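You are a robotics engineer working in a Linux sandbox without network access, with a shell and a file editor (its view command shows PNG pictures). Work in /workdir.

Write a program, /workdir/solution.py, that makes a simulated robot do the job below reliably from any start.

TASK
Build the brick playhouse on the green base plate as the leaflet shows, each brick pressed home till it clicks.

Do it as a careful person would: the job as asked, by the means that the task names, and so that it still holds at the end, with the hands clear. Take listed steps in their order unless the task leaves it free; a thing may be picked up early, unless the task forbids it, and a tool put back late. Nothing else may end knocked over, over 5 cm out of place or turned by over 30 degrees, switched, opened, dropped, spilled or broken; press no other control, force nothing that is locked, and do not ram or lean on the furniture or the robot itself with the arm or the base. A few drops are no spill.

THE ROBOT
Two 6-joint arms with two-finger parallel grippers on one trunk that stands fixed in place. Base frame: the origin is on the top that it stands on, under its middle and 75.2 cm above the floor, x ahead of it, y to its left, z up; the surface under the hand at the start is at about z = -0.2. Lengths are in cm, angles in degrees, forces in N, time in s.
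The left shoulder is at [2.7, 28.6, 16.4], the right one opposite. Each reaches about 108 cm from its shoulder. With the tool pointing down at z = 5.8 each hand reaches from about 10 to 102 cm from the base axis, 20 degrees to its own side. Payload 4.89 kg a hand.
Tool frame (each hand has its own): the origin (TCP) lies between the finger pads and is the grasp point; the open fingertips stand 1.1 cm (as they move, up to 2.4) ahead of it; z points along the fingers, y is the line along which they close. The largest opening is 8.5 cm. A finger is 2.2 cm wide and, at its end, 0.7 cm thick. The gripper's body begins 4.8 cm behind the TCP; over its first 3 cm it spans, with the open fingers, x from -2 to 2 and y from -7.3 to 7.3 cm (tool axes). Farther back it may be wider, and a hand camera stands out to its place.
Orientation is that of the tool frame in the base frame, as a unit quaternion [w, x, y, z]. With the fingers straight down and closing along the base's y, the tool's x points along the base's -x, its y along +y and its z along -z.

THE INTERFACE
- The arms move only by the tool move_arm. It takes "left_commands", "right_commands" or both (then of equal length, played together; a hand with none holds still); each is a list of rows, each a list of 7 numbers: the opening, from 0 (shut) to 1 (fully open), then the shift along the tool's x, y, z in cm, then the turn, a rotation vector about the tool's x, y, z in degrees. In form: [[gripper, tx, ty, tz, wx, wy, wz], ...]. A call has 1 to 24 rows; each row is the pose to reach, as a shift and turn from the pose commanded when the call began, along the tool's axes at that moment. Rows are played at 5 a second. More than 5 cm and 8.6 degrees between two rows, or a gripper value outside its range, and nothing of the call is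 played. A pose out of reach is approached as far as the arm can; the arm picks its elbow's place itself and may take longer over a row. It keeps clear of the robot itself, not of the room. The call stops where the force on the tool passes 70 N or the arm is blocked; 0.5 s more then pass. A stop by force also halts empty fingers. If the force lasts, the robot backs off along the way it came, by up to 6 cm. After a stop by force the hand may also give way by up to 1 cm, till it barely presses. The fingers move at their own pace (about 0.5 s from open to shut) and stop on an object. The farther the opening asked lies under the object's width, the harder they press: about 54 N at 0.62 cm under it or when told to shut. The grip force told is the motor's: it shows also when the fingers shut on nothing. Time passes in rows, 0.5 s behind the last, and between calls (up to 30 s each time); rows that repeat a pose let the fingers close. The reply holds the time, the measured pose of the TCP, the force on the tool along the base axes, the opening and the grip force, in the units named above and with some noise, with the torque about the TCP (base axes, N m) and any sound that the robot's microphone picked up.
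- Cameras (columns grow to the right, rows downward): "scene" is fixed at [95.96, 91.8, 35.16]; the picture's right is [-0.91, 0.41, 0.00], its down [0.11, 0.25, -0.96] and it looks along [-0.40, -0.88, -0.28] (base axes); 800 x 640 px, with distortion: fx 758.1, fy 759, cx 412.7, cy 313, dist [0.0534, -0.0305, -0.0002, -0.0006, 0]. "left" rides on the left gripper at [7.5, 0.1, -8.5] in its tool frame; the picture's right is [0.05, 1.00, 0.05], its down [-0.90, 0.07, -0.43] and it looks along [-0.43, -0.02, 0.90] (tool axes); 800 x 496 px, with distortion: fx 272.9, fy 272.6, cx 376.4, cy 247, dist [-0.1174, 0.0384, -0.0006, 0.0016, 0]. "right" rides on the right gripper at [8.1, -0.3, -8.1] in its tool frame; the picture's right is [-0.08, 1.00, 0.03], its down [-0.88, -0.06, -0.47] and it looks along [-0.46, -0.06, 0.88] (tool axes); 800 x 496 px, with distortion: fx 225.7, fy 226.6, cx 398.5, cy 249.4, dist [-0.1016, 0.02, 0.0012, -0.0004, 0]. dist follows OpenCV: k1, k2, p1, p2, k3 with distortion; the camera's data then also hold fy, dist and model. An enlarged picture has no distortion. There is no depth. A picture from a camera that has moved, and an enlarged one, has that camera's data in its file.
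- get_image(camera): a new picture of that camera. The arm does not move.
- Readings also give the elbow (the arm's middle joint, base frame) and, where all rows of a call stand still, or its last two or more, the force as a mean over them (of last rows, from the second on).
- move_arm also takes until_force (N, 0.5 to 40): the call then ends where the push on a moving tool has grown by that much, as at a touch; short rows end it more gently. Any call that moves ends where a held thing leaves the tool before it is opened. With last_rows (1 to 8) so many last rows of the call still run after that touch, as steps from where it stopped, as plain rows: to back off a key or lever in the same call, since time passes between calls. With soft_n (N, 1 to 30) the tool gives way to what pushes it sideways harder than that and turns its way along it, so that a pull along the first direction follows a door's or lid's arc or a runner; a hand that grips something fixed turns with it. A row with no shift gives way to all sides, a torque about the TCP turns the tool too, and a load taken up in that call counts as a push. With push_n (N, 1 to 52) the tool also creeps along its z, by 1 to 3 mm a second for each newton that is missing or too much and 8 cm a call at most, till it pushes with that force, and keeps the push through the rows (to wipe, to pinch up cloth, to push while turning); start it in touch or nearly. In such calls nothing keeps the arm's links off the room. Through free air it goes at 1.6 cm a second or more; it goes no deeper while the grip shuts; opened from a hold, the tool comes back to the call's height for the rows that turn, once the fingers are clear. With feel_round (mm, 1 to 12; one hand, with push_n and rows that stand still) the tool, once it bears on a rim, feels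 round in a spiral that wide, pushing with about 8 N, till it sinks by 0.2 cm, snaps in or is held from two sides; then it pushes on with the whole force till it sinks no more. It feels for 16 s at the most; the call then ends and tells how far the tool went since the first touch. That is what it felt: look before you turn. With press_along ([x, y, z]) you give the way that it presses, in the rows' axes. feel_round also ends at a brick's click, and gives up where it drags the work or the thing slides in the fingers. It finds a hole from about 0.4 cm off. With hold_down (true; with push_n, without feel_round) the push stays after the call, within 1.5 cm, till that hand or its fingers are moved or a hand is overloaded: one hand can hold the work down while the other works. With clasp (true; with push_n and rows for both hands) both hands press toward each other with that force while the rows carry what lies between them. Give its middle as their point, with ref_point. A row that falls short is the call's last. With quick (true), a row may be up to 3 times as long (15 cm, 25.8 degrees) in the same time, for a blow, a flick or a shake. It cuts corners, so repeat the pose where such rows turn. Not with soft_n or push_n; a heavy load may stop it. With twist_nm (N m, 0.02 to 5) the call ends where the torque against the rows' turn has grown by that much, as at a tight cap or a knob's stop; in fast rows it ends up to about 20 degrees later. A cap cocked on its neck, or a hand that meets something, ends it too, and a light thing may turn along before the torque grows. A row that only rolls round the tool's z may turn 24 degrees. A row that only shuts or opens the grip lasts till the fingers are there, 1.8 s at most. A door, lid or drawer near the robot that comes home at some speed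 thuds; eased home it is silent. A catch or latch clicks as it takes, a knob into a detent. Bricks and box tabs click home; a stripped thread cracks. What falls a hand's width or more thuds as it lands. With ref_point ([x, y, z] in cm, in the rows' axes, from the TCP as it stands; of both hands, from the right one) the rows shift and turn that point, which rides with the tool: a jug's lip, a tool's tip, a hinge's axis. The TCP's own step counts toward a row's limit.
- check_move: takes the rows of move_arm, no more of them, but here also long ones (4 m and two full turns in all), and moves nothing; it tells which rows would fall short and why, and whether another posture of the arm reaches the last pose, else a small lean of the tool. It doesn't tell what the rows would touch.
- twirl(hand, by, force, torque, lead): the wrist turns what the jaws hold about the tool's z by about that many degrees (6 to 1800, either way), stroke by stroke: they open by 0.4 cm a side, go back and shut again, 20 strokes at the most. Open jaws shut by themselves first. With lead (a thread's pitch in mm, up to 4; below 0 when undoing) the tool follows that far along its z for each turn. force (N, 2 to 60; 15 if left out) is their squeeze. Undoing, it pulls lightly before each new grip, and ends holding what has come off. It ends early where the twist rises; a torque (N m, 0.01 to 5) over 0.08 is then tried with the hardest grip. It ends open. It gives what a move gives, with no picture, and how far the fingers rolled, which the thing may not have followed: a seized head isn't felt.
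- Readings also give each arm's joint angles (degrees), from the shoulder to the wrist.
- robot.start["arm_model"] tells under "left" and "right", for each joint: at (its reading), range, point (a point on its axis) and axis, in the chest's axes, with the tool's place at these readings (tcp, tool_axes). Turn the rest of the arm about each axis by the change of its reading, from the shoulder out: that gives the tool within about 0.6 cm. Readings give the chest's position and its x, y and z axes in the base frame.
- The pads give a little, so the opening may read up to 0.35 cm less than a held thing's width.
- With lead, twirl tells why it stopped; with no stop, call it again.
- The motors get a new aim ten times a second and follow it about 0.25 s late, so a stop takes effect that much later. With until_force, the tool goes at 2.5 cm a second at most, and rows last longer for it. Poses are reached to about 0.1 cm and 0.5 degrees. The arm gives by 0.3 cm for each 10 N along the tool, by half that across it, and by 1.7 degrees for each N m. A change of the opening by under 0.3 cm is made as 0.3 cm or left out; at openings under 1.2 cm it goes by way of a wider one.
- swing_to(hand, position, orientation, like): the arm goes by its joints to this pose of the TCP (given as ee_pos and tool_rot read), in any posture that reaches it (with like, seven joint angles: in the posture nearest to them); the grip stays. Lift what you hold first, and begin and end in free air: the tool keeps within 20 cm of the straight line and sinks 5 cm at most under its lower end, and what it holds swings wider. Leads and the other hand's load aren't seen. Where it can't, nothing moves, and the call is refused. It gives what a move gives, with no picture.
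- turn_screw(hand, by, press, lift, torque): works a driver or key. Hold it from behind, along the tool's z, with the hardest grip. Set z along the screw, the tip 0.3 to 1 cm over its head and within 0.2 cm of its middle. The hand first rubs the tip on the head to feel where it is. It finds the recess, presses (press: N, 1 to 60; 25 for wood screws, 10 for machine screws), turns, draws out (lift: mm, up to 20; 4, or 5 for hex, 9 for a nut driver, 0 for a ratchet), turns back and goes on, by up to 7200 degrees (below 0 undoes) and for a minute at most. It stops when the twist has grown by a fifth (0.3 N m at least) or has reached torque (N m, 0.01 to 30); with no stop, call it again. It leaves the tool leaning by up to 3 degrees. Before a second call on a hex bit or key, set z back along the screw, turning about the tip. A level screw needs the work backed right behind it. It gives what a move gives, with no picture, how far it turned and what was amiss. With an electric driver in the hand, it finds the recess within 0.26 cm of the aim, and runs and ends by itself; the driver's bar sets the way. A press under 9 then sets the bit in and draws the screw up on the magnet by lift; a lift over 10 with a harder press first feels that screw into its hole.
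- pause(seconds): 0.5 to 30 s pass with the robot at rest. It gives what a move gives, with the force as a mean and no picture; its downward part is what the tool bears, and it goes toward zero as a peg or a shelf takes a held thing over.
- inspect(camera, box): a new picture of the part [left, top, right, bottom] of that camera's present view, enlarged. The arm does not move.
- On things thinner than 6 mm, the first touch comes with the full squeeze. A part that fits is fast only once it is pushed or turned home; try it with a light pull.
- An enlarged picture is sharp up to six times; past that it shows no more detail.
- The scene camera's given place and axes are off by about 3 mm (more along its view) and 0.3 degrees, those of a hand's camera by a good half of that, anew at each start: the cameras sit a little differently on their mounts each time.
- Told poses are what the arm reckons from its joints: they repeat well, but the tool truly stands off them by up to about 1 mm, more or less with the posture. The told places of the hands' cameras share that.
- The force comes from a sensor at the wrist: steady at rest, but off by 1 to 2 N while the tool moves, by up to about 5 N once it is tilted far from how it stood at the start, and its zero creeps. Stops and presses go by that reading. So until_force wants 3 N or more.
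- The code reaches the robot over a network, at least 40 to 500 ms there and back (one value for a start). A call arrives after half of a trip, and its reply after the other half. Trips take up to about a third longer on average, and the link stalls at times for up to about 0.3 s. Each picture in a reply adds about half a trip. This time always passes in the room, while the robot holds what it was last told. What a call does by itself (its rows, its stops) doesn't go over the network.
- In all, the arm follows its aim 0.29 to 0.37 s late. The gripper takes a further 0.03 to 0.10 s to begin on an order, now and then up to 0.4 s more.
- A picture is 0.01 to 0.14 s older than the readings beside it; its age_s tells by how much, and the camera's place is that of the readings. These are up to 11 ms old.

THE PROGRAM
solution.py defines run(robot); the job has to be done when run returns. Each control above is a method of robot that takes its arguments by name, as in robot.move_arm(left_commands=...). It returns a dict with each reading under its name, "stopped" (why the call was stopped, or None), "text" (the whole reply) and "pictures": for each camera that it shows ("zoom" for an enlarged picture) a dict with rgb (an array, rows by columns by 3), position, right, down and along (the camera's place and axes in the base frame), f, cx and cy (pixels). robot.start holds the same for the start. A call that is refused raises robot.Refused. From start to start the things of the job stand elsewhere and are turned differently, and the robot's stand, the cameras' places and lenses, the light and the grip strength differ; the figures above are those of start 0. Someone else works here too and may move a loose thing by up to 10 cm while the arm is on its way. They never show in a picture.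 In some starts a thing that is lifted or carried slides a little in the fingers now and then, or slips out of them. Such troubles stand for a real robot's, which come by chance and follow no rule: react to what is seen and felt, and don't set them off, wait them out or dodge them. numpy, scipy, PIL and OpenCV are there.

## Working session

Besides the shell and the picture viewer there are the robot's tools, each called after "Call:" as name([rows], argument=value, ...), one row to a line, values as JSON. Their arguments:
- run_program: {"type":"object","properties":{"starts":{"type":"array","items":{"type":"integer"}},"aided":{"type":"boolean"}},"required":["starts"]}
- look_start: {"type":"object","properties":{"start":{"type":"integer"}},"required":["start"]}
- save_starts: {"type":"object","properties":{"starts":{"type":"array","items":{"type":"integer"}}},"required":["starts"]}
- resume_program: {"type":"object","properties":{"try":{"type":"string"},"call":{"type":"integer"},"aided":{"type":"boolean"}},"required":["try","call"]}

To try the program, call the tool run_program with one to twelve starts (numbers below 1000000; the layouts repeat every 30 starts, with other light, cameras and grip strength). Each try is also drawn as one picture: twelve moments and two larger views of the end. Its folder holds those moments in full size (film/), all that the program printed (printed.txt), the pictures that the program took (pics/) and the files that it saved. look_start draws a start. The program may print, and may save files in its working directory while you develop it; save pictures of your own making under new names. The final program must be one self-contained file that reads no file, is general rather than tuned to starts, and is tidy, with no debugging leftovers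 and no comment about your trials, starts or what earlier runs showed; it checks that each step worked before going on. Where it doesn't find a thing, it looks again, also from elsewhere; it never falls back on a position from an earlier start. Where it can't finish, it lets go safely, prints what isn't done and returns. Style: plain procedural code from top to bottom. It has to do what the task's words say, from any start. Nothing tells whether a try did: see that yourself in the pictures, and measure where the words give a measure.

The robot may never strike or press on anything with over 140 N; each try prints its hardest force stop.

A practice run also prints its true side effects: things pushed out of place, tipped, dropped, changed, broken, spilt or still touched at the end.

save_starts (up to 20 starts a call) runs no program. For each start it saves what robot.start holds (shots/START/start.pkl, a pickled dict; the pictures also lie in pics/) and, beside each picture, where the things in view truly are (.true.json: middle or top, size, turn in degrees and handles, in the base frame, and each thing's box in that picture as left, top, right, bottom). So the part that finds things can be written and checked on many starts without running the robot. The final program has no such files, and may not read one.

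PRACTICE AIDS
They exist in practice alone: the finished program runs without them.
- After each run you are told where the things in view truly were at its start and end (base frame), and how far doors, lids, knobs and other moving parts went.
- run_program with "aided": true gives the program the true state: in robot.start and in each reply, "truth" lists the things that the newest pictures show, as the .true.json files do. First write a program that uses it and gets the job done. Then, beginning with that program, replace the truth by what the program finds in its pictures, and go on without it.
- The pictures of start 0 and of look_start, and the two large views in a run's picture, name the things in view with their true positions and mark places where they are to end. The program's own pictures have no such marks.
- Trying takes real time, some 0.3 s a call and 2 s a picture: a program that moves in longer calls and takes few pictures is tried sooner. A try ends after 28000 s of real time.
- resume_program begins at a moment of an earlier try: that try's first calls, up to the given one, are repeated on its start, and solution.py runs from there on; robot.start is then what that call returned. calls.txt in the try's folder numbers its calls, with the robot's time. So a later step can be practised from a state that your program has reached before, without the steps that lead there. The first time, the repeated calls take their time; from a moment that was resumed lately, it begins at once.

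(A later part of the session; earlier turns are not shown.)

```bash
cd /workdir && cat src/g_turn.py src/h_job.py
```

```text
# ---------------------------------------------------------------- bricks that lie badly

def loose_grips(brick):
    """The ways to hold a brick however it lies, also with the hand leaning over it."""
    kind, pose = brick["kind"], brick["pose"]
    size = size_of(kind) + [0, 0, STUD_HEIGHT]
    middle = [0, 0.4 * (kind == "roof slope"), size[2] / 2]
    axes, grips = (1, 2) if size[0] > 7 else (0, 1), []
    if kind == "roof slope" and abs(pose[2, 0]) < 0.6:
        axes = (0,)
    for axis in axes:
        for way, lean, depth in mesh([-1, 1], [-25, 0, 20, 40, 58], [1.7, 1.1]):
            closing = way * pose[:3, axis]
            if abs(closing[2]) > 0.6:
                continue
            ahead, slant = unit(np.cross(closing, [0, 0, 1])), np.sin(np.radians(lean))
            frame = shift(*carry(pose, np.where(np.arange(3) == axis, [0, 0, size[2] / 2], middle)))
            frame[:3, :3] = np.c_[ahead, closing, np.cross(ahead, closing)]
            heights = carry(inverse(frame) @ pose, outline(kind)[:, 0])[:, 2]
            level = max(heights.max() - depth, heights.min() + 0.25 + 1.1 * abs(slant))
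            grips.append({"tips": inverse(pose) @ frame @ shift(-0.9 * slant, 0, level) @ turn(y=lean),
                          "width": size[axis], "by studs": False, "cost": abs(lean) / 30 - depth})
    return grips


def better_lie(brick, grip):
    """The cost and the turn that bring a held brick onto its underside, or from its studs onto a side.

    The hand can lean only so far, so a low brick may be left to tip the rest of the way by itself.
    If the grip allows no such turn, the brick keeps its lie, to be taken from another side later.
    """
    kind, tips, lies = brick["kind"], grip["tips"], [(18, turn(*turn_of(brick["pose"])))]
    ups, tipping = [(0, 0, 1)], 9 if kind == "window" else 45
    if tilt_of(brick["pose"]) > 125:
        ups, tipping = (ups, 68) if kind == "roof slope" else ([(0, 1, 0), (0, -1, 0), (1, 0, 0), (-1, 0, 0)], 9)
    for up in np.array(ups) @ tips[:3, :3]:
        lean = unit(np.cross(up, [0, 0, 1])) * np.degrees(np.arccos(np.clip(up[2], -1, 1)))
        possible = np.clip(lean, [-46, -32, 0], [46, 58, 0])
        short = length(lean - possible)
        if up[2] > -0.5 and short < tipping:
            lies.append((short / 8 + length(possible) / 30, turn(*possible) @ turn(*-turn_of(tips))))
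    return min(lies, key=lambda lie: lie[0])


def free_spots(hand):
    """Bare, even spots of the table in a hand's reach, the roomiest first."""
    spots = []
    for y in (36, 10):
        view = look_down(hand, [54, y * HANDS[hand]])
        note_bricks(view)
        near = mesh(np.arange(45, 64, 3), HANDS[hand] * np.arange(y - 15, y + 13, 3), [world["table"] + 0.4])
        patches = near[:, None] + mesh(np.linspace(-4, 4, 17), np.linspace(-4, 4, 17), [0])
        tints = unit(sample(view, "light", patches))
        spread = np.percentile(length(tints - np.median(tints, 1, keepdims=True)), 98, axis=1)
        spots += list(near[(spread < 0.15) & in_view(view, patches).all(1)])
    rooms = [min(gaps_to(spot, *thing) for thing in standing_things()) for spot in spots]
    return [spots[k] for k in np.argsort(rooms)[::-1] if rooms[k] > 3.8]


def plan_lay(pick, lie, spots, target):
    """A pose on one of the spots at which the hand can let the brick go and fetch it again, or None."""
    hand, kind = pick["hand"], pick["brick"]["kind"]
    for most, spot in itertools.product((0.5, 3.5), spots):
        for yaw in range(90, 450, 30):
            pose = turn(z=yaw) @ lie
            pose = shift(*spot[:2], world["table"] - foot_of(kind, pose)) @ pose
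            tips = pose @ pick["tips"]
            goal = hand_pose(tips, pick["width"])
            if (reachable(hand, goal) and crowding(hand, goal) < most
                    and room_on_table(tips, pick["width"] + 0.6, pick["brick"]) > 0):
                upright = {"kind": kind, "pose": shift(*spot) @ turn(z=yaw_of(pose))}
                if tilt_of(pose) > 50 or choose_pick([upright], target):
                    return pose
                break
    return None


def lay_better(brick, target):
    """Lays a brick that no hand can take to its place on a free spot, turning it towards upright.

    Returns whether there was a way to try.
    """
    hand, plans = hand_for(brick["pose"][:3, 3]), []
    for grip in loose_grips(brick):
        tips, (cost, lie) = brick["pose"] @ grip["tips"], better_lie(brick, grip)
        gap, pose = grip["width"] + 1.0, hand_pose(tips, grip["width"])
        room = min(room_on_table(tips @ shift(z=back), gap, brick) for back in (0, 2, 4))
        lean_harm = crowding(hand, pose) - crowding(hand, shift(*pose[:3, 3]))
        if room > 0 and reachable(hand, pose) and lean_harm < 2:
            cost += grip["cost"] + awkwardness(hand, pose) + 2 * misses_at(pose)
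            plans.append((cost, dict(grip, hand=hand, brick=brick, spin=0, gap=gap), lie))
    spots = free_spots(hand) if plans else []
    for _, pick, lie in sorted(plans, key=lambda plan: plan[0]):
        pose = plan_lay(pick, lie, spots, target)
        if pose is not None:
            if take(pick):
                lay_down(hand, pose)
            else:
                forget(brick)
                find_again(hand, brick["kind"], brick["pose"][:3, 3])
            return True
    return False


def push_stand(spot, outward, distance):
    """Pushes the leaflet's stand with the shut fingertips, at or over a spot near its foot."""
    hand = hand_for(carry(world["stand"], spot))
    for z, yaw, lean in mesh([0, 3, 6], [90, -90], [25, 38]):
        near, far = (world["stand"] @ shift(*spot + outward * way + carry(turn(y=-STAND_LEAN), [0, 0, z]))
                     @ turn(y=lean) @ turn(z=yaw) for way in (6, 0.6 - distance))
        room = min(room_for(tips, 0, standing_things()) for tips in [near] + path(hand, near, far, 1))
        if reachable(hand, hand_pose(near, 0), 0) and room > 0.7:
            world[hand]["gap"] = 0.0
            if travel(hand, hand_pose(near, 0)):
                move(hand, (hand_pose(far, 0), 0.7), until_force=25)
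                move(hand, (hand_pose(near, 0), 2))
            return


def put_stand_back():
    """Slides the leaflet's stand back if an upper arm has brushed it aside. Returns whether it did."""
    spots = np.r_[mesh([-2.6], [-16, 16], [4.5]), mesh([-4.6], [-STAND_WIDTH / 2, STAND_WIDTH / 2], [5])]
    outward = np.array([[1, 0, 0], [1, 0, 0], [0, -1, 0], [0, 1, 0]])
    for attempt in range(5):
        park(*HANDS)
        watch_stand()
        strayed = ((carry(inverse(world["stand's place"]) @ world["stand"], spots) - spots) * outward).sum(1)
        if strayed.max() < 3:
            return attempt > 0
        push_stand(spots[strayed.argmax()], outward[strayed.argmax()], strayed.max())
    return False


# ---------------------------------------------------------------- the job

def set_up(robot):
    world.update(robot=robot, reading=robot.start, clicks=0, table=0.0, plate=None, loose=[], vivid={},
                 missed=[], stand=shift(30), built=[("base plate", np.eye(4))])
    for hand in HANDS:
        picture = robot.start["pictures"][hand]
        world[hand] = {"aim": measured(hand), "gap": FULL_GAP, "load": None, "camera error": np.eye(4),
                       "lens": make_view(picture, None),
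                       "mount": inverse(measured(hand)) @ camera_pose(picture),
                       "foot": np.array(robot.start["arm_model"][hand]["point"][0][:2])}


def prepare():
    """Finds the leaflet's stand and the plate, calibrates both cameras and finds the bricks."""
    if not search_stand():
        raise GiveUp("The leaflet is nowhere to be seen.")
    world["stand's place"] = world["stand"]
    if not search_plate():
        raise GiveUp("The base plate is nowhere to be seen.")
    for hand in sorted(HANDS, key=lambda name: name != hand_for(world["plate"][:3, 3])):
        if not (calibrate(hand) or any(search_plate() and calibrate(hand) for _ in range(3))):
            raise GiveUp(f"The {hand} camera can't be calibrated on the plate.")
    if world["plate"][0, 0] > 0:
        world["plate"] = world["plate"] @ turn(z=180)
    survey()


def add_brick(kind, target):
    """Fetches one brick and presses it home. Returns whether it sits."""
    world["clicks"], surveys = min(world["clicks"], len(world["built"]) - 1), [3.0, -3.0]
    world["missed"] = []
    for _ in range(20):
        if kind in missing_kinds() and len(surveys) > 1:
            survey(surveys.pop())
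        bricks = [brick for brick in world["loose"] if brick["kind"] == kind]
        bricks = [brick for brick in bricks if over_plate(brick["pose"])] or bricks
        pick = choose_pick(bricks, target)
        if pick is None:
            if put_stand_back() or any(lay_better(brick, target) for brick in bricks):
                continue
            if not surveys:
                break
            survey(surveys.pop())
            continue
        hand, spot = pick["hand"], pick["brick"]["pose"][:3, 3]
        yaw = yaw_of(pick["brick"]["pose"] @ turn(z=pick["spin"]) @ pick["tips"])
        note_bricks(look_down(hand, spot + carry(turn(z=yaw), [2, 0, 0]), 20 + spot[2] / 2, yaw, (10, 11)))
        watch_stand()
        pick = choose_pick([brick for brick in world["loose"]
                            if brick["kind"] == kind and length(brick["pose"][:3, 3] - spot) < 3], target)
        if pick is None:
            find_again(hand, kind, spot)
        elif take(pick) and set_brick(pick["hand"], target) and press_home(pick["hand"], kind, target):
            return True
    return False


def build():
    for _, kind, column, row, layer, spin in LEAFLET[len(world["built"]) - 1:]:
        target = shift((column - 6) * PITCH, (row - 4) * PITCH, PLATE_HEIGHT + layer * LAYER) @ turn(z=spin)
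        if not add_brick(kind, target):
            raise GiveUp(f"No {kind} could be found, fetched and set.")
        world["built"].append((kind, target))
    if world["clicks"] < len(LEAFLET):
        print("All bricks look pressed home, but not each of them was heard to click.")


def tidy_up():
    """Leaves the hands empty and clear of the work, and the leaflet where it stood."""
    for hand in HANDS:
        if world[hand]["load"] is not None:
            lay_down(hand, world[hand]["load"]["origin"])
    if "stand's place" in world:
        put_stand_back()
    park(*HANDS)


def run(robot):
    set_up(robot)
    try:
        prepare()
        build()
    except (GiveUp, robot.Refused) as reason:
        print(reason)
    for step, kind, *_ in LEAFLET[len(world["built"]) - 1:]:
        print(f"Not done: the {kind} of step {step}.")
    tidy_up()
```

```bash
cd /workdir && cat src/d_find.py src/e_task.py
```

```text
# ---------------------------------------------------------------- the leaflet's stand

def spot_stand(view, guess, reach):
    """The stand's pose within reach of a guess, by the dark plates drawn on it, or None."""
    sides = np.array([[0, -5.8, 1.96], [0, 1.86, 2.7]])
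    inward = unit(np.cross(sides, [[1, 0, 0], [-1, 0, 0]]))
    corners = np.insert(DRAWN_CORNERS, 0, 0, axis=1)[:, None, None]
    marks = corners + sides * np.linspace(0.15, 0.9, 4)[:, None, None]
    for span, step, width in ((reach, 0.7, 0.5), (1.6, 0.2, 0.25)):
        pairs = np.stack([marks + width * inward, marks - width * inward]).reshape(-1, 3)
        steps = np.arange(-span, span, step)
        moves, trials = mesh(steps[abs(steps) < 14], steps, [0]), []
        for yaw in 3 * steps[abs(steps) < 10]:
            points = carry(guess @ turn(z=yaw) @ turn(y=-STAND_LEAN), pairs) + moves[:, None]
            dark, bright = np.split(sample(view, "grey", points), 2, axis=1)
            scores = np.tanh((bright - dark) / 0.15).mean(1)
            trials.append((scores.max(), shift(*moves[scores.argmax()]) @ guess @ turn(z=yaw)))
        score, guess = max(trials, key=lambda trial: trial[0])
    return guess if score > 0.5 else None


def watch_stand(reach=9, camera="scene"):
    """Brings the stand's pose up to date. Returns whether the camera shows it."""
    picture = world["robot"].get_image(camera=camera)["pictures"][camera]
    pose = spot_stand(make_view(picture, camera_pose(picture)), world["stand"], reach)
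    if pose is not None:
        world["stand"] = pose
    return pose is not None


def search_stand():
    """Looks for the stand, if need be with the arms out of the way, and then with a hand's camera."""
    if watch_stand(22):
        return True
    park(*HANDS)
    if watch_stand(22):
        return True
    move("left", (shift(52, 5, HIGH) @ turn(z=140) @ turn(y=-20), ROW_SHIFT))
    return watch_stand(22, "left")


# ---------------------------------------------------------------- the plate

def hidden_by_hand(points, eye, hand):
    """Whether the fingers or their links lie between each point and the hand's camera."""
    gap = finger_gap(hand)
    frame = inverse(fingertips(hand))
    start, end = carry(frame, points), carry(frame, eye)
    hidden = np.zeros(len(points), bool)
    for x in (-1.3, 1.3):
        part = (x - start[:, 0]) / (end[0] - start[:, 0] + 1e-9)
        _, y, z = (start + (end - start) * part[:, None]).T
        aside = abs(y) - gap / 2
        solid = (z > 0) & (aside > -0.1) & (aside < 1.6 + 2 * np.maximum(z - 3, 0)) | (z > 5.5)
        hidden |= solid & (part > 0) & (part < 1)
    return hidden


def hidden_from(hand, view, points, plate, blockers=()):
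    """Whether the hand, its load, the house or one of the blockers hides each point of the plate's frame."""
    points, eye = carry(plate, points), view["pose"][:3, 3]
    hidden = hidden_by_hand(points, eye, hand)
    blockers, load = list(blockers), world[hand]["load"]
    if load is not None:
        blockers.append((load["kind"], measured(hand) @ load["held"]))
    for kind, pose in [(kind, plate @ pose) for kind, pose in world["built"][1:]] + blockers:
        hidden |= hidden_by(points, eye, kind, pose)
    return hidden


def house_edges(hand, view, plate, blockers=()):
    """The samples of the plate and of the studs built on it that the camera can see."""
    edges = np.concatenate([outline("base plate")]
                           + [rims(carry(pose, studs_of(kind))) for kind, pose in world["built"]])
    return edges[~hidden_from(hand, view, edges[:, 0], plate, blockers)]


def fit_plate(hand, view, guess, blockers=()):
    """The plate's pose near a guess, or None if its studs or its rim aren't there."""
    edges = house_edges(hand, view, guess, blockers)
    steps = np.linspace(-0.3, 0.3, 5)
    guess = max((shift(*step) @ guess for step in mesh(steps, steps, [0])),
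                key=lambda pose: contrast(edges[::3], view, pose))
    pose, on_rims, on_lines = fit(edges, view, guess)
    beyond = stud_grid(14, 10, PLATE_HEIGHT + STUD_HEIGHT)
    beyond = beyond[(abs(beyond[:, :2]) > size_of("base plate")[:2] / 2).any(1)]
    beyond = beyond[in_view(view, carry(pose, beyond), 20) & ~hidden_from(hand, view, beyond, pose, blockers)]
    strays = sum(contrast(rims(stud[None]), view, pose) > 0.75
                 and colour_sort(stud_colours(view, carry(pose, stud[None]))[0]) == "green" for stud in beyond)
    good = on_rims.sum() > 100 and share(on_rims) > 0.5 and share(on_lines) > 0.3 and strays < 3
    return pose if good and tilt_of(pose) < 3 else None


def plate_studs(view):
    """The largest set of green studs in a view, with their numbers."""
    groups = [(studs, numbers) for colour, studs, numbers
              in stud_groups(view, world["table"] + PLATE_HEIGHT + STUD_HEIGHT)
              if colour == "green" and len(studs) >= 12]
    return max(groups, key=lambda group: len(group[0]), default=([], []))


def spot_plate(hand, view):
    """The plate's pose wherever it lies in the view, or None."""
    studs, numbers = plate_studs(view)
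    if not len(studs):
        return None
    corner, guesses = studs_of("base plate").min(0), []
    for quarter in (1, 1j, -1, -1j):
        cells = np.c_[(numbers * quarter).real, (numbers * quarter).imag, 0 * numbers.real]
        cells -= cells.min(0)
        for offset in mesh(np.arange(12 - cells[:, 0].max()), np.arange(8 - cells[:, 1].max()), [0]):
            guesses.append(pose_from_studs(view, studs, corner + PITCH * (cells + offset)))

    def merit(pose):
        moved = 0 if world["plate"] is None else length(carry(pose - world["plate"], [5, 0, 0]))
        return contrast(house_edges(hand, view, pose), view, pose) - 0.01 * min(moved, 1.5)

    return fit_plate(hand, view, max(guesses, key=merit)) if guesses else None


def track_plate(hand, view, blockers=()):
    """Brings the plate's pose up to date. Returns whether the view shows it near where it was."""
    pose = fit_plate(hand, view, world["plate"], blockers)
    if pose is not None:
        world["plate"] = pose
    return pose is not None


def find_plate(spot):
    """Looks down near a spot until the whole plate is in view."""
    hand, yaw = hand_for(spot), 0.0
    for _ in range(4):
        view = look_down(hand, spot, yaw=yaw)
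        pose = spot_plate(hand, view)
        if pose is None:
            studs, _ = plate_studs(view)
            spot, yaw = studs.mean(0) if len(studs) else spot, wrap(2 * yaw + 90) / 2
        elif in_view(view, carry(pose, corners_of("base plate", 0.5))).all():
            world["plate"] = pose
            return True
        else:
            spot, yaw = pose[:3, 3], wrap(2 * yaw_of(pose) + 180) / 2
    return False


def calibrate(hand):
    """Finds how a hand's camera truly sits, from three looks at the bare plate and one touch."""
    world[hand]["camera error"] = np.eye(4)
    cameras, plates = [], []
    for yaw, aside in ((-100, -3), (100, 3), (0, 0)):
        view = look_down(hand, world["plate"][:3, 3] + [0, aside, 0], 19, yaw, (11, 12))
        pose = spot_plate(hand, view)
        if pose is None:
            return False
        world["plate"] = pose
        cameras.append(view["pose"])
        plates.append(inverse(view["pose"]) @ pose)
    stud = shift(*carry(pose, [PITCH / 2, PITCH / 2, PLATE_HEIGHT + STUD_HEIGHT + tip_length(0)]))
    world[hand]["gap"] = 0.0
    move(hand, (shift(z=4) @ stud, 3), (shift(z=1.3) @ stud, 1))
    if move(hand, (shift(z=-0.9) @ stud, 0.11), until_force=4):
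        return False
    table = measured(hand)[2, 3] - tip_length(0) - STUD_HEIGHT - PLATE_HEIGHT
    corners = corners_of("base plate")[1::2]

    def misses(values):
        error = shift(*values[:3]) @ turn(*values[3:6])
        plate = shift(*values[6:8], table) @ turn(z=values[8])
        return np.r_[np.ravel([carry(camera @ error @ seen - plate, corners)
                               for camera, seen in zip(cameras, plates)]), 0.1 * values[:6]]

    best = least_squares(misses, np.r_[np.zeros(6), pose[:2, 3], yaw_of(pose)])
    if abs(best.fun).max() > 0.2:
        return False
    world[hand]["camera error"] = shift(*best.x[:3]) @ turn(*best.x[3:6])
    world["plate"], world["table"] = shift(*best.x[6:8], table) @ turn(z=best.x[8]), table
    return True


def search_plate():
    """Looks for the plate where it was, then all along the middle of the table."""
    if world["plate"] is not None and find_plate(world["plate"][:3, 3]):
        return True
    for spot in mesh([52, 40, 64], [1, -18, 18], [0]):
        studs, _ = plate_studs(look_down(hand_for(spot), spot))
        if len(studs) and find_plate(studs.mean(0)):
            return True
    return False


# ---------------------------------------------------------------- the loose bricks

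def same_place(brick, other):
    return length((brick["pose"] - other["pose"])[:3, 3]) < 0.8


def forget(brick):
    world["loose"] = [other for other in world["loose"] if not same_place(other, brick)]


def refit_brick(brick, view):
    steps = np.linspace(-0.3, 0.3, 5)
    return fit_brick(brick["kind"], view, [shift(*step) @ brick["pose"] for step in mesh(steps, steps, [0])], 1)


def is_supported(brick):
    """Whether a brick lies at a height where the table, a board or the house can bear it."""
    kind, pose = brick["kind"], brick["pose"]
    beneath = [top_of(*thing) for thing in standing_things()
               if gaps_to(carry(pose, studs_of(kind) * [1, 1, 0]), *thing).min() < 1]
    return world["table"] - 0.6 < foot_of(kind, pose) < max(beneath + [world["table"] + 1]) + 0.6


def tell_twins_apart():
    """Names the bricks of like shape by comparing each with the most vivid of them so far."""
    for dull, vivid in TWINS:
        twins = [brick for brick in world["loose"] if brick["kind"] in (dull, vivid)]
        world["vivid"][vivid] = max([brick["vivid"] for brick in twins] + [world["vivid"].get(vivid, 125)])
        for brick in twins:
            brick["kind"] = vivid if brick["vivid"] > 0.46 * world["vivid"][vivid] else dull


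def note_bricks(view):
    """Brings the list of loose bricks up to date. Returns the spots of studs that it can't place."""
    seen, unexplained = [], []
    for brick in world["loose"]:
        if in_view(view, carry(brick["pose"], corners_of(brick["kind"]))).all():
            again = refit_brick(brick, view)
            if again["quality"] < 0.35:
                continue
            brick = dict(brick, **again) if again["quality"] > 0.85 else dict(brick, quality=0.7)
        seen.append(brick)
    for group in stud_groups(view, world["table"] + 3.1):
        brick = recognise(view, *group)
        if brick and is_supported(brick):
            before = [other["vivid"] for other in seen if same_place(other, brick)]
            seen.append(dict(brick, vivid=max(before + [vividness(view, brick)])))
        elif group[0] != "green":
            unexplained.append(group[1].mean(0))
    world["loose"] = []
    for brick in sorted(seen, key=lambda b: -b["quality"] - 0.15 * np.log(len(studs_of(b["kind"])))):
        if not any(overlap(brick["kind"], brick["pose"], *thing) for thing in standing_things()):
            world["loose"].append(brick)
    tell_twins_apart()
    return unexplained


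def missing_kinds():
    needed = [entry[1] for entry in LEAFLET[len(world["built"]) - 1:]]
    found = [brick["kind"] for brick in world["loose"]]
    return {kind for kind in needed if found.count(kind) < needed.count(kind)}


def hunt(view, kind, hints=()):
    """The fits of a kind's outline to what is not yet known in a view, on whatever face it may lie."""
    guesses, middle = list(hints), [0, 0, size_of(kind)[2] / 2]
    house = max(top_of(*thing) for thing in world["built"]) if in_view(view, world["plate"][:3, 3]) else 1
    for lie, level in itertools.product(lies_of(kind), [0, *np.arange(0.85, house, LAYER)]):
        poses = outline_guesses(view, kind, shift(z=world["table"] + level - foot_of(kind, lie)) @ lie)
        spots = np.reshape([carry(pose, middle) for pose in poses], (-1, 3))
        unknown = np.all([gaps_to(spots, *thing) > 0.1 for thing in standing_things()], 0)
        guesses += [shift(*spots[k]) @ turn(z=spin) @ shift(*-spots[k]) @ poses[k]
                    for k in np.flatnonzero(unknown)[:15]
                    for spin in range(0, 360, 90 if kind == "roof slope" else 180)]
    bricks, ends = [], np.tile(stud_ends(kind), (2, 1, 1))
    for guess in guesses:
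        if tilt_of(guess) > 135:
            leans = mesh(range(-24, 25, 12), range(-24, 25, 12), [0])
            guess = fit_brick(kind, view, [guess @ turn(*lean) for lean in leans])["pose"]
        shown = ~hidden_by(carry(guess, ends[:, 0]), view["pose"][:3, 3], kind, guess)
        bricks.append(fit_brick(kind, view, [guess], 1, np.r_[edges_of(kind), ends[shown]]))
    return [dict(brick, vivid=vividness(view, brick)) for brick in bricks
            if brick["quality"] > 0.74 and is_whole(view, brick) and is_supported(brick)
            and (kind == "window" or colour_sort(colour_of(view, brick)) == KINDS[kind][0])]


def track_down(view, kind):
    """Notes a brick whose studs don't show, if a second look from another side bears its outline out."""
    first = sorted(hunt(view, kind), key=lambda brick: -brick["quality"])
    for yaw in (-70, 70) if first else ():
        spot = first[0]["pose"][:3, 3]
        if kind in missing_kinds() and can_look_at(spot):
            view = look_down(hand_for(spot), spot + [2, 0, 0], 20, yaw)
            pairs = [(one["quality"] + other["quality"], other)
                     for other in hunt(view, kind, [brick["pose"] for brick in first])
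                     for one in first if same_place(one, other)]
            quality, brick = max(pairs, key=lambda pair: pair[0], default=(0, None))
            if quality > 1.65:
                world["loose"].append(brick)
            note_bricks(view)


def can_look_at(spot):
    return spot[0] > 24 and reachable(hand_for(spot), shift(*spot[:2], HIGH))


def survey(offset=0.0):
    """Looks over both sides of the table and, while bricks are missing, its middle and all doubts."""
    doubts, views = [], []
    for hand in HANDS:
        world[hand]["gap"] = FULL_GAP
    play({hand: path(hand, world[hand]["aim"], raised(world[hand]["aim"], 20)) for hand in HANDS})
    xs = np.array([35, 47, 59, 71]) + offset
    for x, y in [(x, 44 + offset) for x in xs] + [(x, 22 + offset) for x in xs[::-1]]:
        play({hand: path(hand, world[hand]["aim"], shift(x + 1, side * y, HIGH))
              for hand, side in HANDS.items()})
        for hand, side in HANDS.items():
            views.append(look(hand, mesh([x - 12, x + 12], [side * y - 18, side * y + 18], [2.5])))
            doubts += note_bricks(views[-1])
    for spot in doubts:
        explained = any(gaps_to(spot, *thing) < 1.5 for thing in standing_things())
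        if missing_kinds() and not explained and can_look_at(spot) and gap_to_stand(spot) > 3:
            note_bricks(look_down(hand_for(spot), spot, 20))
    for x in xs[::-1]:
        if missing_kinds():
            views.append(look_down("left", [min(x, 68), 1]))
            note_bricks(views[-1])
    for view in views:
        for kind in sorted(missing_kinds()):
            track_down(view, kind)


# ---------------------------------------------------------------- choosing a grip

def hand_points(gap):
    """Points on the fingers, their links, the camera and the gripper's body, from between the fingertips."""
    fingers = np.concatenate([
        mesh(np.linspace(-1.1, 1.1, 7), [0, 0.35, 0.7], [0, 0.35]),
        mesh(np.linspace(-1.1, 1.1, 5), [0, 0.7, 1.35], np.linspace(0.8, 3.6, 5)),
        mesh(np.linspace(-2, 2, 5), [0, 1.2, 2.4], [4.0]),
        mesh(np.linspace(-2, 2, 5), [3, 4.5], [6.0])]) + [0, gap / 2, 0]
    return np.concatenate([fingers, fingers * [1, -1, 1], mesh([-11, -8.5, -6], [-2.5, 0, 2.5], [7.8]),
                           mesh([4.2], [-3, 0, 3], [10, 12.5, 15])])


def room_for(tips, gap, things):
    """The least distance between the hand, with its fingertips at this pose, and the things."""
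    points = carry(tips, hand_points(gap))
    near = [thing for thing in things if length(thing[1][:2, 3] - tips[:2, 3]) < 18]
    return min([gaps_to(points, *thing).min() for thing in near] + [5.0])


def room_on_table(tips, gap, brick):
    """The least distance between the hand and the table with all on it but this brick."""
    others = [thing for thing in standing_things() if not same_place({"pose": thing[1]}, brick)]
    return min(room_for(tips, gap, others), carry(tips, hand_points(gap))[:, 2].min() - world["table"])


def grips_on(kind):
    """The ways to hold a brick: the fingertips' pose on it, the width held and a cost."""
    long, wide, height = size_of(kind)
    studs = studs_of(kind)
    level = height - (1.6 if kind == "window" else 1.0)
    ways = []
    if kind != "roof slope":
        reach = min(long / 2 - 1.1, 1.7)
        ways += [(shift(x, 0, level), wide, abs(x) + (kind == "window"))
                 for x in np.arange(-1.6, 1.7, 0.4) if abs(x) < reach]
    if long < 7:
        middle = -0.6 if kind == "roof slope" else 0.0
        ways += [(shift(0, middle + y, level) @ turn(z=90), long, 0.1 * long + 2 * abs(y))
                 for y in (-0.3, 0, 0.3)]
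    if kind == "window":
        ways += [(shift(z=0.8) @ tips, width, cost + 1.5) for tips, width, cost in ways]
    else:
        ways += [(shift(x, studs[:, 1].mean(), height + 0.12), np.ptp(studs[:, 1]) + 2 * STUD_RADIUS, 3 + abs(x))
                 for x in np.unique(studs[:, 0])[1:] - PITCH / 2]
    return [{"tips": tips @ turn(z=flip), "width": width, "cost": cost, "by studs": tips[2, 3] > height}
            for tips, width, cost in ways for flip in (0, 180)]


def hand_pose(tips, width):
    return tips @ shift(z=tip_length(width))


def awkwardness(hand, pose):
    """A cost for a wrist near its stop and for a camera or an upper arm near the leaflet's stand."""
    camera = max(12 - gap_to_stand(carry(pose, [-10, 0, 8])), 0)
    return max(abs(wrist_angle(hand, pose)) - 100, 0) / 150 + 0.3 * (camera + crowding(hand, pose))


def placing_grips(hand, kind, target):
    """The grips with which a brick can be brought to its place on the plate."""
    grips = []
    for grip in grips_on(kind):
        tips = shift(z=0.35 * grip["by studs"]) @ target @ grip["tips"]
        pose = hand_pose(world["plate"] @ tips, grip["width"])
        room = room_for(tips, grip["width"] + 0.5, world["built"])
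        if room > (0.0 if grip["by studs"] else 0.25) and reachable(hand, pose):
            outlook = 0.08 * length(carry(tips, [-8, 0, 0])[:2])
            grips.append(dict(grip, cost=grip["cost"] + outlook + awkwardness(hand, pose)))
    return grips


def misses_at(pose):
    """How often a grip at about this pose of the hand has failed for the present brick."""
    return sum(abs(carry(pose - other, 3 * np.eye(3))).max() < 0.7 for other in world["missed"])


def best_pick(hand, brick, grips):
    """The best of the grips for a brick as it lies, or None."""
    kind, (long, wide, _) = brick["kind"], size_of(brick["kind"])
    picks = []
    for spin in range(0, 360, 360 if kind == "roof slope" else 90 if long == wide else 180):
        for grip in grips:
            tips = brick["pose"] @ turn(z=spin) @ grip["tips"]
            pose = hand_pose(tips, grip["width"])
            for slack in (0.55,) if grip["by studs"] else (1.0, 0.5):
                gap = grip["width"] + slack
                room = room_on_table(tips, gap, brick)
                if room > (0.03 if grip["by studs"] else 0.12) and reachable(hand, pose) and misses_at(pose) < 2:
                    cost = grip["cost"] + awkwardness(hand, pose) + 5 * max(0.5 - room, 0) - slack
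                    cost += misses_at(pose)
                    picks.append(dict(grip, cost=cost, hand=hand, brick=brick, spin=spin, gap=gap))
    return min(picks, key=lambda pick: pick["cost"], default=None)


def choose_pick(bricks, target):
    """The best hand, brick and grip for a place on the plate, or None."""
    picks = []
    for hand in HANDS if bricks else ():
        grips = placing_grips(hand, bricks[0]["kind"], target)
        for brick in bricks:
            across = -HANDS[hand] * brick["pose"][1, 3]
            pick = best_pick(hand, brick, grips) if across < 22 and tilt_of(brick["pose"]) < 35 else None
            if pick:
                picks.append(dict(pick, cost=pick["cost"] + 0.3 * max(across + 5, 0)))
    return min(picks, key=lambda pick: pick["cost"], default=None)
```

```bash
cd /workdir && cat src/f_set.py; cat dev/t23.py; cat dev/stand.py; cat dev/build.py
```

```text
# ---------------------------------------------------------------- taking and laying down

def holds(hand):
    return abs(finger_gap(hand) - world[hand]["load"]["width"]) < 0.3


def is_empty(hand):
    return finger_gap(hand) < world[hand]["gap"] + 0.2


def let_go(hand):
    """Opens the fingers a little and draws them straight back."""
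    world[hand]["load"] = None
    set_fingers(hand, finger_gap(hand) + 0.6)
    move(hand, (world[hand]["aim"] @ shift(z=1.5), 0.8), (world[hand]["aim"] @ shift(z=4.5), 3.1))


def over_plate(pose):
    return (abs((inverse(world["plate"]) @ pose)[:2, 3]) < size_of("base plate")[:2] / 2 + 2).all()


def lift(hand):
    """Lifts the held brick a little. Returns whether it came up without the plate."""
    start = world[hand]["aim"]
    move(hand, (shift(z=1.2) @ start, 0.5))
    if not over_plate(start) or start[2, 3] > world["table"] + 14:
        return True
    view = look(hand, carry(world["plate"], corners_of("base plate")))
    if track_plate(hand, view) and world["plate"][2, 3] < world["table"] + 0.35:
        return True
    move(hand, (start, 0.2), until_force=5)
    return False


def reach_round(hand, pose, pick):
    """Lowers the open fingers to a grip. For one by the studs, they feel for the brick's top first."""
    depth = top_of(pick["brick"]["kind"], inverse(pick["tips"]))
    world[hand]["gap"] = pick["gap"]
    if not move(hand, (pose @ shift(z=depth + 0.6), 0.8)):
        return False
    if pick["by studs"]:
        move(hand, (pose @ shift(z=-0.7), 0.1), until_force=4)
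        move(hand, (measured(hand) @ shift(z=0.08), 0.3))
    else:
        move(hand, (pose, 0.15), until_force=4)
    return length((measured(hand) - pose)[:3, 3]) < 0.25 + 0.15 * depth


def take(pick):
    """Grips a loose brick and lifts it. Returns whether the hand holds it."""
    hand, brick, kind = pick["hand"], pick["brick"], pick["brick"]["kind"]
    grip = hand_pose(turn(z=pick["spin"]) @ pick["tips"], pick["width"])
    world[hand]["gap"] = FULL_GAP
    world["missed"].append(brick["pose"] @ grip)
    if not travel(hand, brick["pose"] @ grip @ shift(z=4)):
        return False
    again = refit_brick(brick, look(hand, carry(brick["pose"], corners_of(kind, 1.5))))
    if again["quality"] < 0.45:
        return False
    place = (again if again["quality"] > 0.75 else brick)["pose"]
    if not reach_round(hand, place @ grip, pick):
        move(hand, (world[hand]["aim"] @ shift(z=4), 2))
        return False
    set_fingers(hand, pick["width"] - (0.4 if pick["by studs"] else 0.9))
    world[hand]["load"] = {"kind": kind, "width": pick["width"], "by studs": pick["by studs"],
                           "held": inverse(hand_pose(pick["tips"], pick["width"])),
                           "origin": place @ turn(z=pick["spin"])}
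    if not holds(hand) or not lift(hand):
        let_go(hand)
        return False
    forget(brick)
    watch_stand()
    return True


def lay_down(hand, pose):
    """Lays the held brick down at this pose, or else where it came from, and looks where it lies."""
    load = world[hand]["load"]
    underside = carry(measured(hand) @ load["held"], stud_grid(*KINDS[load["kind"]][1:3], 0))
    touches = any(gaps_to(underside, *thing).min() < 0.1 for thing in standing_things())
    if not is_empty(hand) and (not touches or lift(hand)):
        for goal in (pose @ inverse(load["held"]), load["origin"] @ inverse(load["held"])):
            if not is_empty(hand) and travel(hand, shift(z=3) @ goal):
                move(hand, (shift(z=-1.3) @ goal, 0.15), until_force=4)
                break
    spot = measured(hand)[:3, 3]
    let_go(hand)
    find_again(hand, load["kind"], spot)


def find_again(hand, kind, spot):
    """Looks round a spot, from several sides, while a brick of this kind is missing."""
    for step in [(2, 0, 0), (10, 0, 0), (2, 12 * HANDS[hand], 0), (-6, 0, 0)]:
        if kind in missing_kinds() and reachable(hand, shift(*(spot + step)[:2], HIGH)):
            view = look_down(hand, spot + step, 26)
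            note_bricks(view)
            if kind in missing_kinds():
                track_down(view, kind)


# ---------------------------------------------------------------- setting a brick

def bare_edges(hand, kind, pose, view):
    """The samples of a brick that neither the house hides nor the soft pads bulge over."""
    edges = edges_of(kind)
    points = carry(pose, edges[:, 0])
    x, y, z = carry(inverse(measured(hand)), points).T
    hidden = (abs(x) < 1.3) & (abs(abs(y) - finger_gap(hand) / 2) < 0.1) & (z > -tip_length(0))
    for other, place in world["built"][1:]:
        hidden |= hidden_by(points, view["pose"][:3, 3], other, world["plate"] @ place)
    return edges[~hidden]


def find_under_hand(hand, kind, guess, view):
    """The pose of the brick in or under the fingers, also after a slide, or None."""
    tips = fingertips(hand)
    searches = (mesh(np.linspace(-0.3, 0.3, 5), [0], np.linspace(-0.2, 0.2, 3)),
                mesh(np.linspace(-1.5, 1.5, 21), np.linspace(-30, 30, 11), np.linspace(-1, 0.6, 9)))
    for slides in searches:
        guesses = [tips @ shift(x, 0, z) @ turn(y=pitch) @ inverse(tips) @ guess for x, pitch, z in slides]
        pose = fit_brick(kind, view, guesses, 3, bare_edges(hand, kind, guess, view))["pose"]
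        brick = fit_brick(kind, view, [pose], 1, bare_edges(hand, kind, pose, view))
        if brick["quality"] > 0.7:
            break
    return brick["pose"] if brick["quality"] > 0.5 else None


def look_at_work(hand, kind, pose, target):
    """One picture of both a brick and the plate round its place."""
    studs = studs_of("base plate")
    near = studs[length(studs[:, :2] - target[:2, 3]) < 8 + target[2, 3]]
    return look(hand, np.r_[carry(pose, corners_of(kind, 1.5)), carry(world["plate"], near)])


def check_load(hand, target):
    """Measures the held brick and the plate anew. Returns whether the brick can still be set."""
    if not holds(hand):
        return False
    load = world[hand]["load"]
    view = look_at_work(hand, load["kind"], measured(hand) @ load["held"], target)
    pose = find_under_hand(hand, load["kind"], measured(hand) @ load["held"], view)
    if pose is None:
        return False
    load["held"] = inverse(measured(hand)) @ pose
    if not track_plate(hand, view) and not search_plate():
        return False
    grip = shift(z=0.35 * load["by studs"]) @ target @ inverse(load["held"])
    room = room_for(grip @ shift(z=-tip_length(load["width"])), load["width"], world["built"])
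    return holds(hand) and room > -0.1 and tilt_of(grip) < 15 and reachable(hand, world["plate"] @ grip, 0)


def way_in(kind, target):
    """The shift that keeps a sinking brick off its neighbours, and the height that clears them."""
    x, y, _ = size_of(kind) / 2
    body = carry(target, mesh(np.linspace(-x, x, 13), np.linspace(-y, y, 9), [1.0]))
    near = [thing for thing in world["built"] if gaps_to(body, *thing).min() < 0.3]
    steps = sorted(mesh([-0.25, 0, 0.25], [-0.25, 0, 0.25], [0]), key=length)
    aside = max(steps, key=lambda step: all(gaps_to(body + step, *thing).min() > 0.2 for thing in near))
    return aside, max([top_of(*thing) - target[2, 3] for thing in near] + [1.0]) + 1.0


def seat_error(kind, target, pose):
    """How far a brick's underside is beside its place, and how high its corners are over it."""
    misses = carry(inverse(world["plate"]) @ pose - target, corners_of(kind)[::2])
    return length(misses[:, :2].mean(0)), misses[:, 2]


def settle(hand, height):
    """Corrects the held brick's pose along the camera's line of sight to a known height over the plate."""
    load = world[hand]["load"]
    pose = measured(hand) @ load["held"]
    sight = carry(pose, [0, 0, LAYER]) - (measured(hand) @ world[hand]["mount"])[:3, 3]
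    rise = height - (inverse(world["plate"]) @ pose)[2, 3]
    load["held"] = inverse(measured(hand)) @ shift(*sight * rise / sight[2]) @ pose


def lower_onto_studs(hand, target):
    """Brings the held brick down squarely onto its studs. Returns whether it rests there."""
    load, hindered = world[hand]["load"], 0
    kind = load["kind"]
    aside, clear = way_in(kind, target)
    over_all = max(top_of(*thing) for thing in world["built"]) + 1 - target[2, 3]

    def over(height, step=(0, 0)):
        return world["plate"] @ shift(*step[:2], height) @ target @ inverse(load["held"])

    def error():
        beside, heights = seat_error(kind, target, measured(hand) @ load["held"])
        return beside, heights.mean()

    for attempt in range(10):
        beside, height = error()
        if beside > 1.5:
            free = travel(hand, over(max(over_all, clear), aside))
        elif height > clear + 1:
            free = move(hand, (over(height, aside), 1), (over(clear, aside), 0.5), until_force=5)
        else:
            legs = [(over(1.0), 0.3)]
            if height > 1.1 or beside > 0.5:
                legs = [(raised(world[hand]["aim"], over(clear)[2, 3] - 0.3), 0.5),
                        (over(clear - 0.3, aside), 0.4), (over(1.1, aside), 0.4)]
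            free = move(hand, *legs, (over(0.8), 0.15), (over(0.15), 0.12), until_force=5)
        if not check_load(hand, target):
            return False
        if abs(error()[1] - ON_STUDS) < 0.25:
            settle(hand, target[2, 3] + ON_STUDS)
            if error()[0] < 0.045 + 0.007 * attempt:
                return True
        elif error()[1] < ON_STUDS and error()[0] < 0.15:
            return True
        else:
            hindered += not free
            if hindered == 3:
                return False
    return False


def studs_under(kind, target):
    """Where the studs stand that a brick takes in at its place, in its own frame."""
    studs = np.concatenate([carry(inverse(target) @ pose, studs_of(other)) for other, pose in world["built"]])
    studs -= [0, 0, STUD_HEIGHT]
    return studs[(abs(studs) < [*size_of(kind)[:2] / 2, 0.1]).all(1)]


def press(hand, most, wary=False):
    """Presses straight down, harder step by step, till a click is heard; then eases off.

    A wary press ends early on a brick that doesn't give at all. Returns whether it gave.
    """
    start, clicks, zero = world[hand]["aim"], world["clicks"], force_on(hand)
    first, offset = fingertips(hand)[:3, 3], np.zeros(3)
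    inward = unit(world[hand]["foot"] - first[:2])
    for _ in range(14):
        push, drift = force_on(hand) - zero, fingertips(hand)[:3, 3] - first
        gave = drift[2] < -0.025
        enough = 0.45 * most if world["clicks"] > clicks else most if gave or not wary else 17
        if push[2] > enough or drift[2] < -0.55 or length(drift[:2]) > 0.3:
            break
        offset += [*(0.012 * push[:2] - 0.7 * drift[:2] + 0.04 * inward), -0.3]
        if not move(hand, (shift(*offset) @ start, 0.16)):
            break
    move(hand, (measured(hand), 0.5))
    return gave


def press_from_above(hand, kind, target, pose):
    """Presses on a brick with the shut fingertips, over those of its studs that have farthest to go."""
    studs, place = studs_under(kind, target), world["plate"] @ target
    heights = carry(inverse(place) @ pose, studs)[:, 2]
    x, y, _ = np.average(studs, 0, heights - min(heights.min(), 0) + 0.03)
    quarters = round(yaw_of(inverse(place) @ world[hand]["aim"]) / 90)
    tips = shift(x, y, size_of(kind)[2] + STUD_HEIGHT)
    if kind == "roof slope":
        tips = shift(x, y - (1.1 if quarters % 2 else 0.7), slope_height(y))
    tips = tips @ turn(z=90 * quarters)
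    if room_for(shift(z=0.2) @ target @ tips, 0, world["built"]) < 0:
        return
    goal = hand_pose(place @ tips, 0)
    world[hand]["gap"] = 0.0
    travel(hand, shift(z=2.5) @ goal)
    move(hand, (shift(z=0.9) @ goal, 0.5), (shift(z=-0.4) @ goal, 0.12), until_force=5)
    if measured(hand)[2, 3] < goal[2, 3] + 0.8:
        press(hand, min(8 * len(studs) + 6, 52))
    move(hand, (shift(z=4.5) @ world[hand]["aim"], 1.6))


def inspect_brick(hand, kind, target):
    """Looks at a brick that has been set, if need be anew from higher up. Returns its pose or None."""
    set_fingers(hand, FULL_GAP)
    for attempt in range(2):
        view = look_at_work(hand, kind, world["plate"] @ target, target)
        if track_plate(hand, view, [(kind, world["plate"] @ target)]):
            pose = find_under_hand(hand, kind, world["plate"] @ target, view)
            if pose is not None or attempt:
                return pose
        elif not search_plate():
            return None
        spot = carry(world["plate"] @ target, [0, 0, 11])
        travel(hand, shift(*spot) @ turn(z=yaw_of(world[hand]["aim"]) / 2))
    return None


def set_brick(hand, target):
    """Sets the held brick on its studs, and presses it in if the grip allows. Returns whether it got there."""
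    load = world[hand]["load"]
    most = min(6.5 * len(studs_under(load["kind"], target)) + 5, 42)
    for attempt in range(4):
        if not holds(hand) or not lower_onto_studs(hand, target):
            if is_empty(hand) and seat_error(load["kind"], target, measured(hand) @ load["held"])[0] < 1:
                break
            lay_down(hand, load["origin"])
            return False
        if load["by studs"] or all_clicked() or press(hand, most, wary=attempt < 3):
            break
        settle(hand, target[2, 3] + STUD_HEIGHT + 0.03)
    let_go(hand)
    return True


def all_clicked():
    """Whether the bricks built so far and the one at hand have all been heard to click."""
    return world["clicks"] >= len(world["built"])


def press_home(hand, kind, target):
    """Presses a brick that has been set till it is seen and heard to be home.

    Returns False if the brick turns out to lie loose.
    """
    for attempt in range(6):
        pose = inspect_brick(hand, kind, target)
        if pose is None or seat_error(kind, target, pose)[1].mean() < -0.4:
            find_again(hand, kind, carry(world["plate"], target[:3, 3]))
            return False
        beside, heights = seat_error(kind, target, pose)
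        if beside < 0.25 and heights.max() < 0.15 and (all_clicked() or attempt > 3):
            return True
        if heights.min() > 0.2 and (beside > 0.15 or attempt > 1) or beside > 0.4:
            vivid = world["vivid"].get(kind, 0)
            world["loose"].append({"kind": kind, "pose": pose, "quality": 0.8, "vivid": vivid})
            return False
        press_from_above(hand, kind, target, pose)
        for other, place in world["built"][:0:-1]:
            if attempt == 2 and not all_clicked():
                world["built"].append((kind, target))
                press_from_above(hand, other, place, world["plate"] @ place)
                world["built"].pop()
    raise GiveUp(f"The {kind} is stuck askew on its studs.")

exec(open('dev/replay.py').read())
class R: pass
rows=[]; ims=[]
for s in range(30):
    st=pickle.load(open(f'shots/{s}/start.pkl','rb')); r=R(); r.start=st; set_up(r)
    p=st['pictures']['scene']; v=make_view(p,camera_pose(p)); home=spot_stand(v,shift(30),22)
    if home is None: print(s,'none'); continue
    T=truth(s); z0=min(t['centre'][2] for t in T)-.5
    poses=[(hand_for(t['centre']),shift(*t['centre'][:2],3)) for t in T]+[(h,shift(x+1,44*sd,HIGH)) for h,sd in HANDS.items() for x in (35,71)]
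    def worst(P): world['stand']=P; return max(crowding(h,q) for h,q in poses)
    def parkc(P): world['stand']=P; return max(crowding(h,shift(36,39*sd,HIGH+3)) for h,sd in HANDS.items())
    ds=sorted(np.arange(-18,18.1,.5),key=abs); d=min(ds,key=lambda d:max(worst(home@shift(y=d)),.3))
    print(s,home[:2,3].round(1),round(yaw_of(home)),'crowd %.1f park %.1f shift %.1f -> %.1f'%(worst(home),parkc(home),d,worst(home@shift(y=d))))
    if abs(d)>5:
        xs,ys=np.arange(0,60,.2),np.arange(45,-45,-.2)
        pts=np.stack(np.broadcast_arrays(xs[::-1,None],ys[None],z0),-1); im=np.ascontiguousarray(sample(v,'rgb',pts)[...,::-1])
        for P,c in ((home,(0,0,255)),(home@shift(y=d),(255,0,0))):
            q=carry(P,[[0,-21.5,0],[0,21.5,0],[-15,21.5,0],[-15,-21.5,0]]); cv2.polylines(im,[np.c_[(45-q[:,1])*5,(60-q[:,0])*5].astype(np.int32)],True,c,1,cv2.LINE_AA)
        cv2.putText(im,str(s),(5,20),0,.7,(0,0,255),2); ims.append(im)
while len(ims)%4: ims.append(0*ims[0])
cv2.imwrite('dev/m1.png',np.vstack([np.hstack(ims[k:k+4]) for k in range(0,len(ims),4)]))
import sys,json,glob,os,cv2,numpy as np
np.set_printoptions(suppress=True,precision=1,linewidth=200)
A=cv2.imread('dev/leafA.png'); H,W=A.shape[:2]; sift=cv2.SIFT_create(); refs=[]
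for sx,sh in ((.2,0),(.14,0),(.14,.06),(.14,-.06),(.11,.03),(.11,-.03)):
    a=cv2.resize(A,None,fx=sx,fy=.2,interpolation=cv2.INTER_AREA); M=np.array([[1,sh*5,130],[0,1,0.]]); a=cv2.warpAffine(a,M,(a.shape[1]+260,a.shape[0]))
    k,d=sift.detectAndCompute(cv2.GaussianBlur(a,(0,0),1),None); p=np.array([q.pt for q in k]); p[:,0]-=130+sh*5*p[:,1]; refs.append((p/[sx,.2]/70,d))
def stand(f):
    from scipy.optimize import least_squares
    p=json.load(open(f[:-3]+'json')); k,d=sift.detectAndCompute(cv2.resize(cv2.imread(f),None,fx=2.5,fy=2.5,interpolation=cv2.INTER_CUBIC),None); P=[];Q=[]
    for rp,rd in refs:
        for m,n in cv2.BFMatcher().knnMatch(rd,d,2):
            if m.distance<.8*n.distance: P.append(rp[m.queryIdx]); Q.append((np.array(k[m.trainIdx].pt)+.5)/2.5-.5)
    P=np.array(P);Q=np.array(Q); Hm,ok=cv2.findHomography(P,Q,cv2.RANSAC,1.5); ok=ok.ravel()>0; P=(P[ok]-[W/140,H/70])*1.025; Q=Q[ok]
    K=np.array([[p['f'],0,p['cx']],[0,p['fy'],p['cy']],[0,0,1]]); q=cv2.undistortPoints(Q[:,None],K,np.array(p['dist']))[:,0]
    M=np.array([p['right'],p['down'],p['along']])
    def r(v):
        c,s=np.cos(np.radians(v[2])),np.sin(np.radians(v[2])); X=np.c_[P[:,1]*.5,P[:,0],-P[:,1]*.866]@np.array([[c,s,0],[-s,c,0],[0,0,1]])+[v[0],v[1],0]
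        l=(X-p['position'])@M.T; return (l[:,:2]/l[:,2:]-q).ravel()
    return least_squares(r,[28,0,0]).x
if __name__=='__main__':
  for pat in sys.argv[1:]:
    for d in sorted(glob.glob(f'runs/{pat}_*'),key=lambda s:int(s.split('start')[1])):
        fs=sorted(glob.glob(d+'/pics/*scene.png'),key=lambda s:int(os.path.basename(s).split('_')[0]))
        if len(fs)>1: a,b=stand(fs[0]),stand(fs[-1]); print(d[5:],a,'moved',b-a)
"""build.py [final] [stop=N] [resume=RUN:BRICK] [extra=file]: concatenates src/*.py into solution.py"""
import sys,glob,pickle
o=dict(a.split('=') if '=' in a else (a,1) for a in sys.argv[1:])
s=''.join(open(f).read() for f in sorted(glob.glob('src/*.py')))
def states(run):
    f=open(glob.glob(f'runs/{run}*/**/states.pkl',recursive=True)[0],'rb')
    while True:
        try: yield pickle.load(f)
        except EOFError: return
if 'final' not in o:
    res=None
    if 'resume' in o:
        run,k=o['resume'].split(':'); e=[e for e in states(run) if e[0]=='brick' and len(e[2]['built'])==int(k)][0]; res=pickle.dumps(e[1:]); print('resume at call',e[1])
    s+=open('dev/debug_tail.py').read()+f"_STOP={o.get('stop',99)}\n_RESUME={res!r}\n"
    if 'extra' in o: s+=open(o['extra']).read()
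compile(s,'solution.py','exec'); open('solution.py','w').write(s)
```

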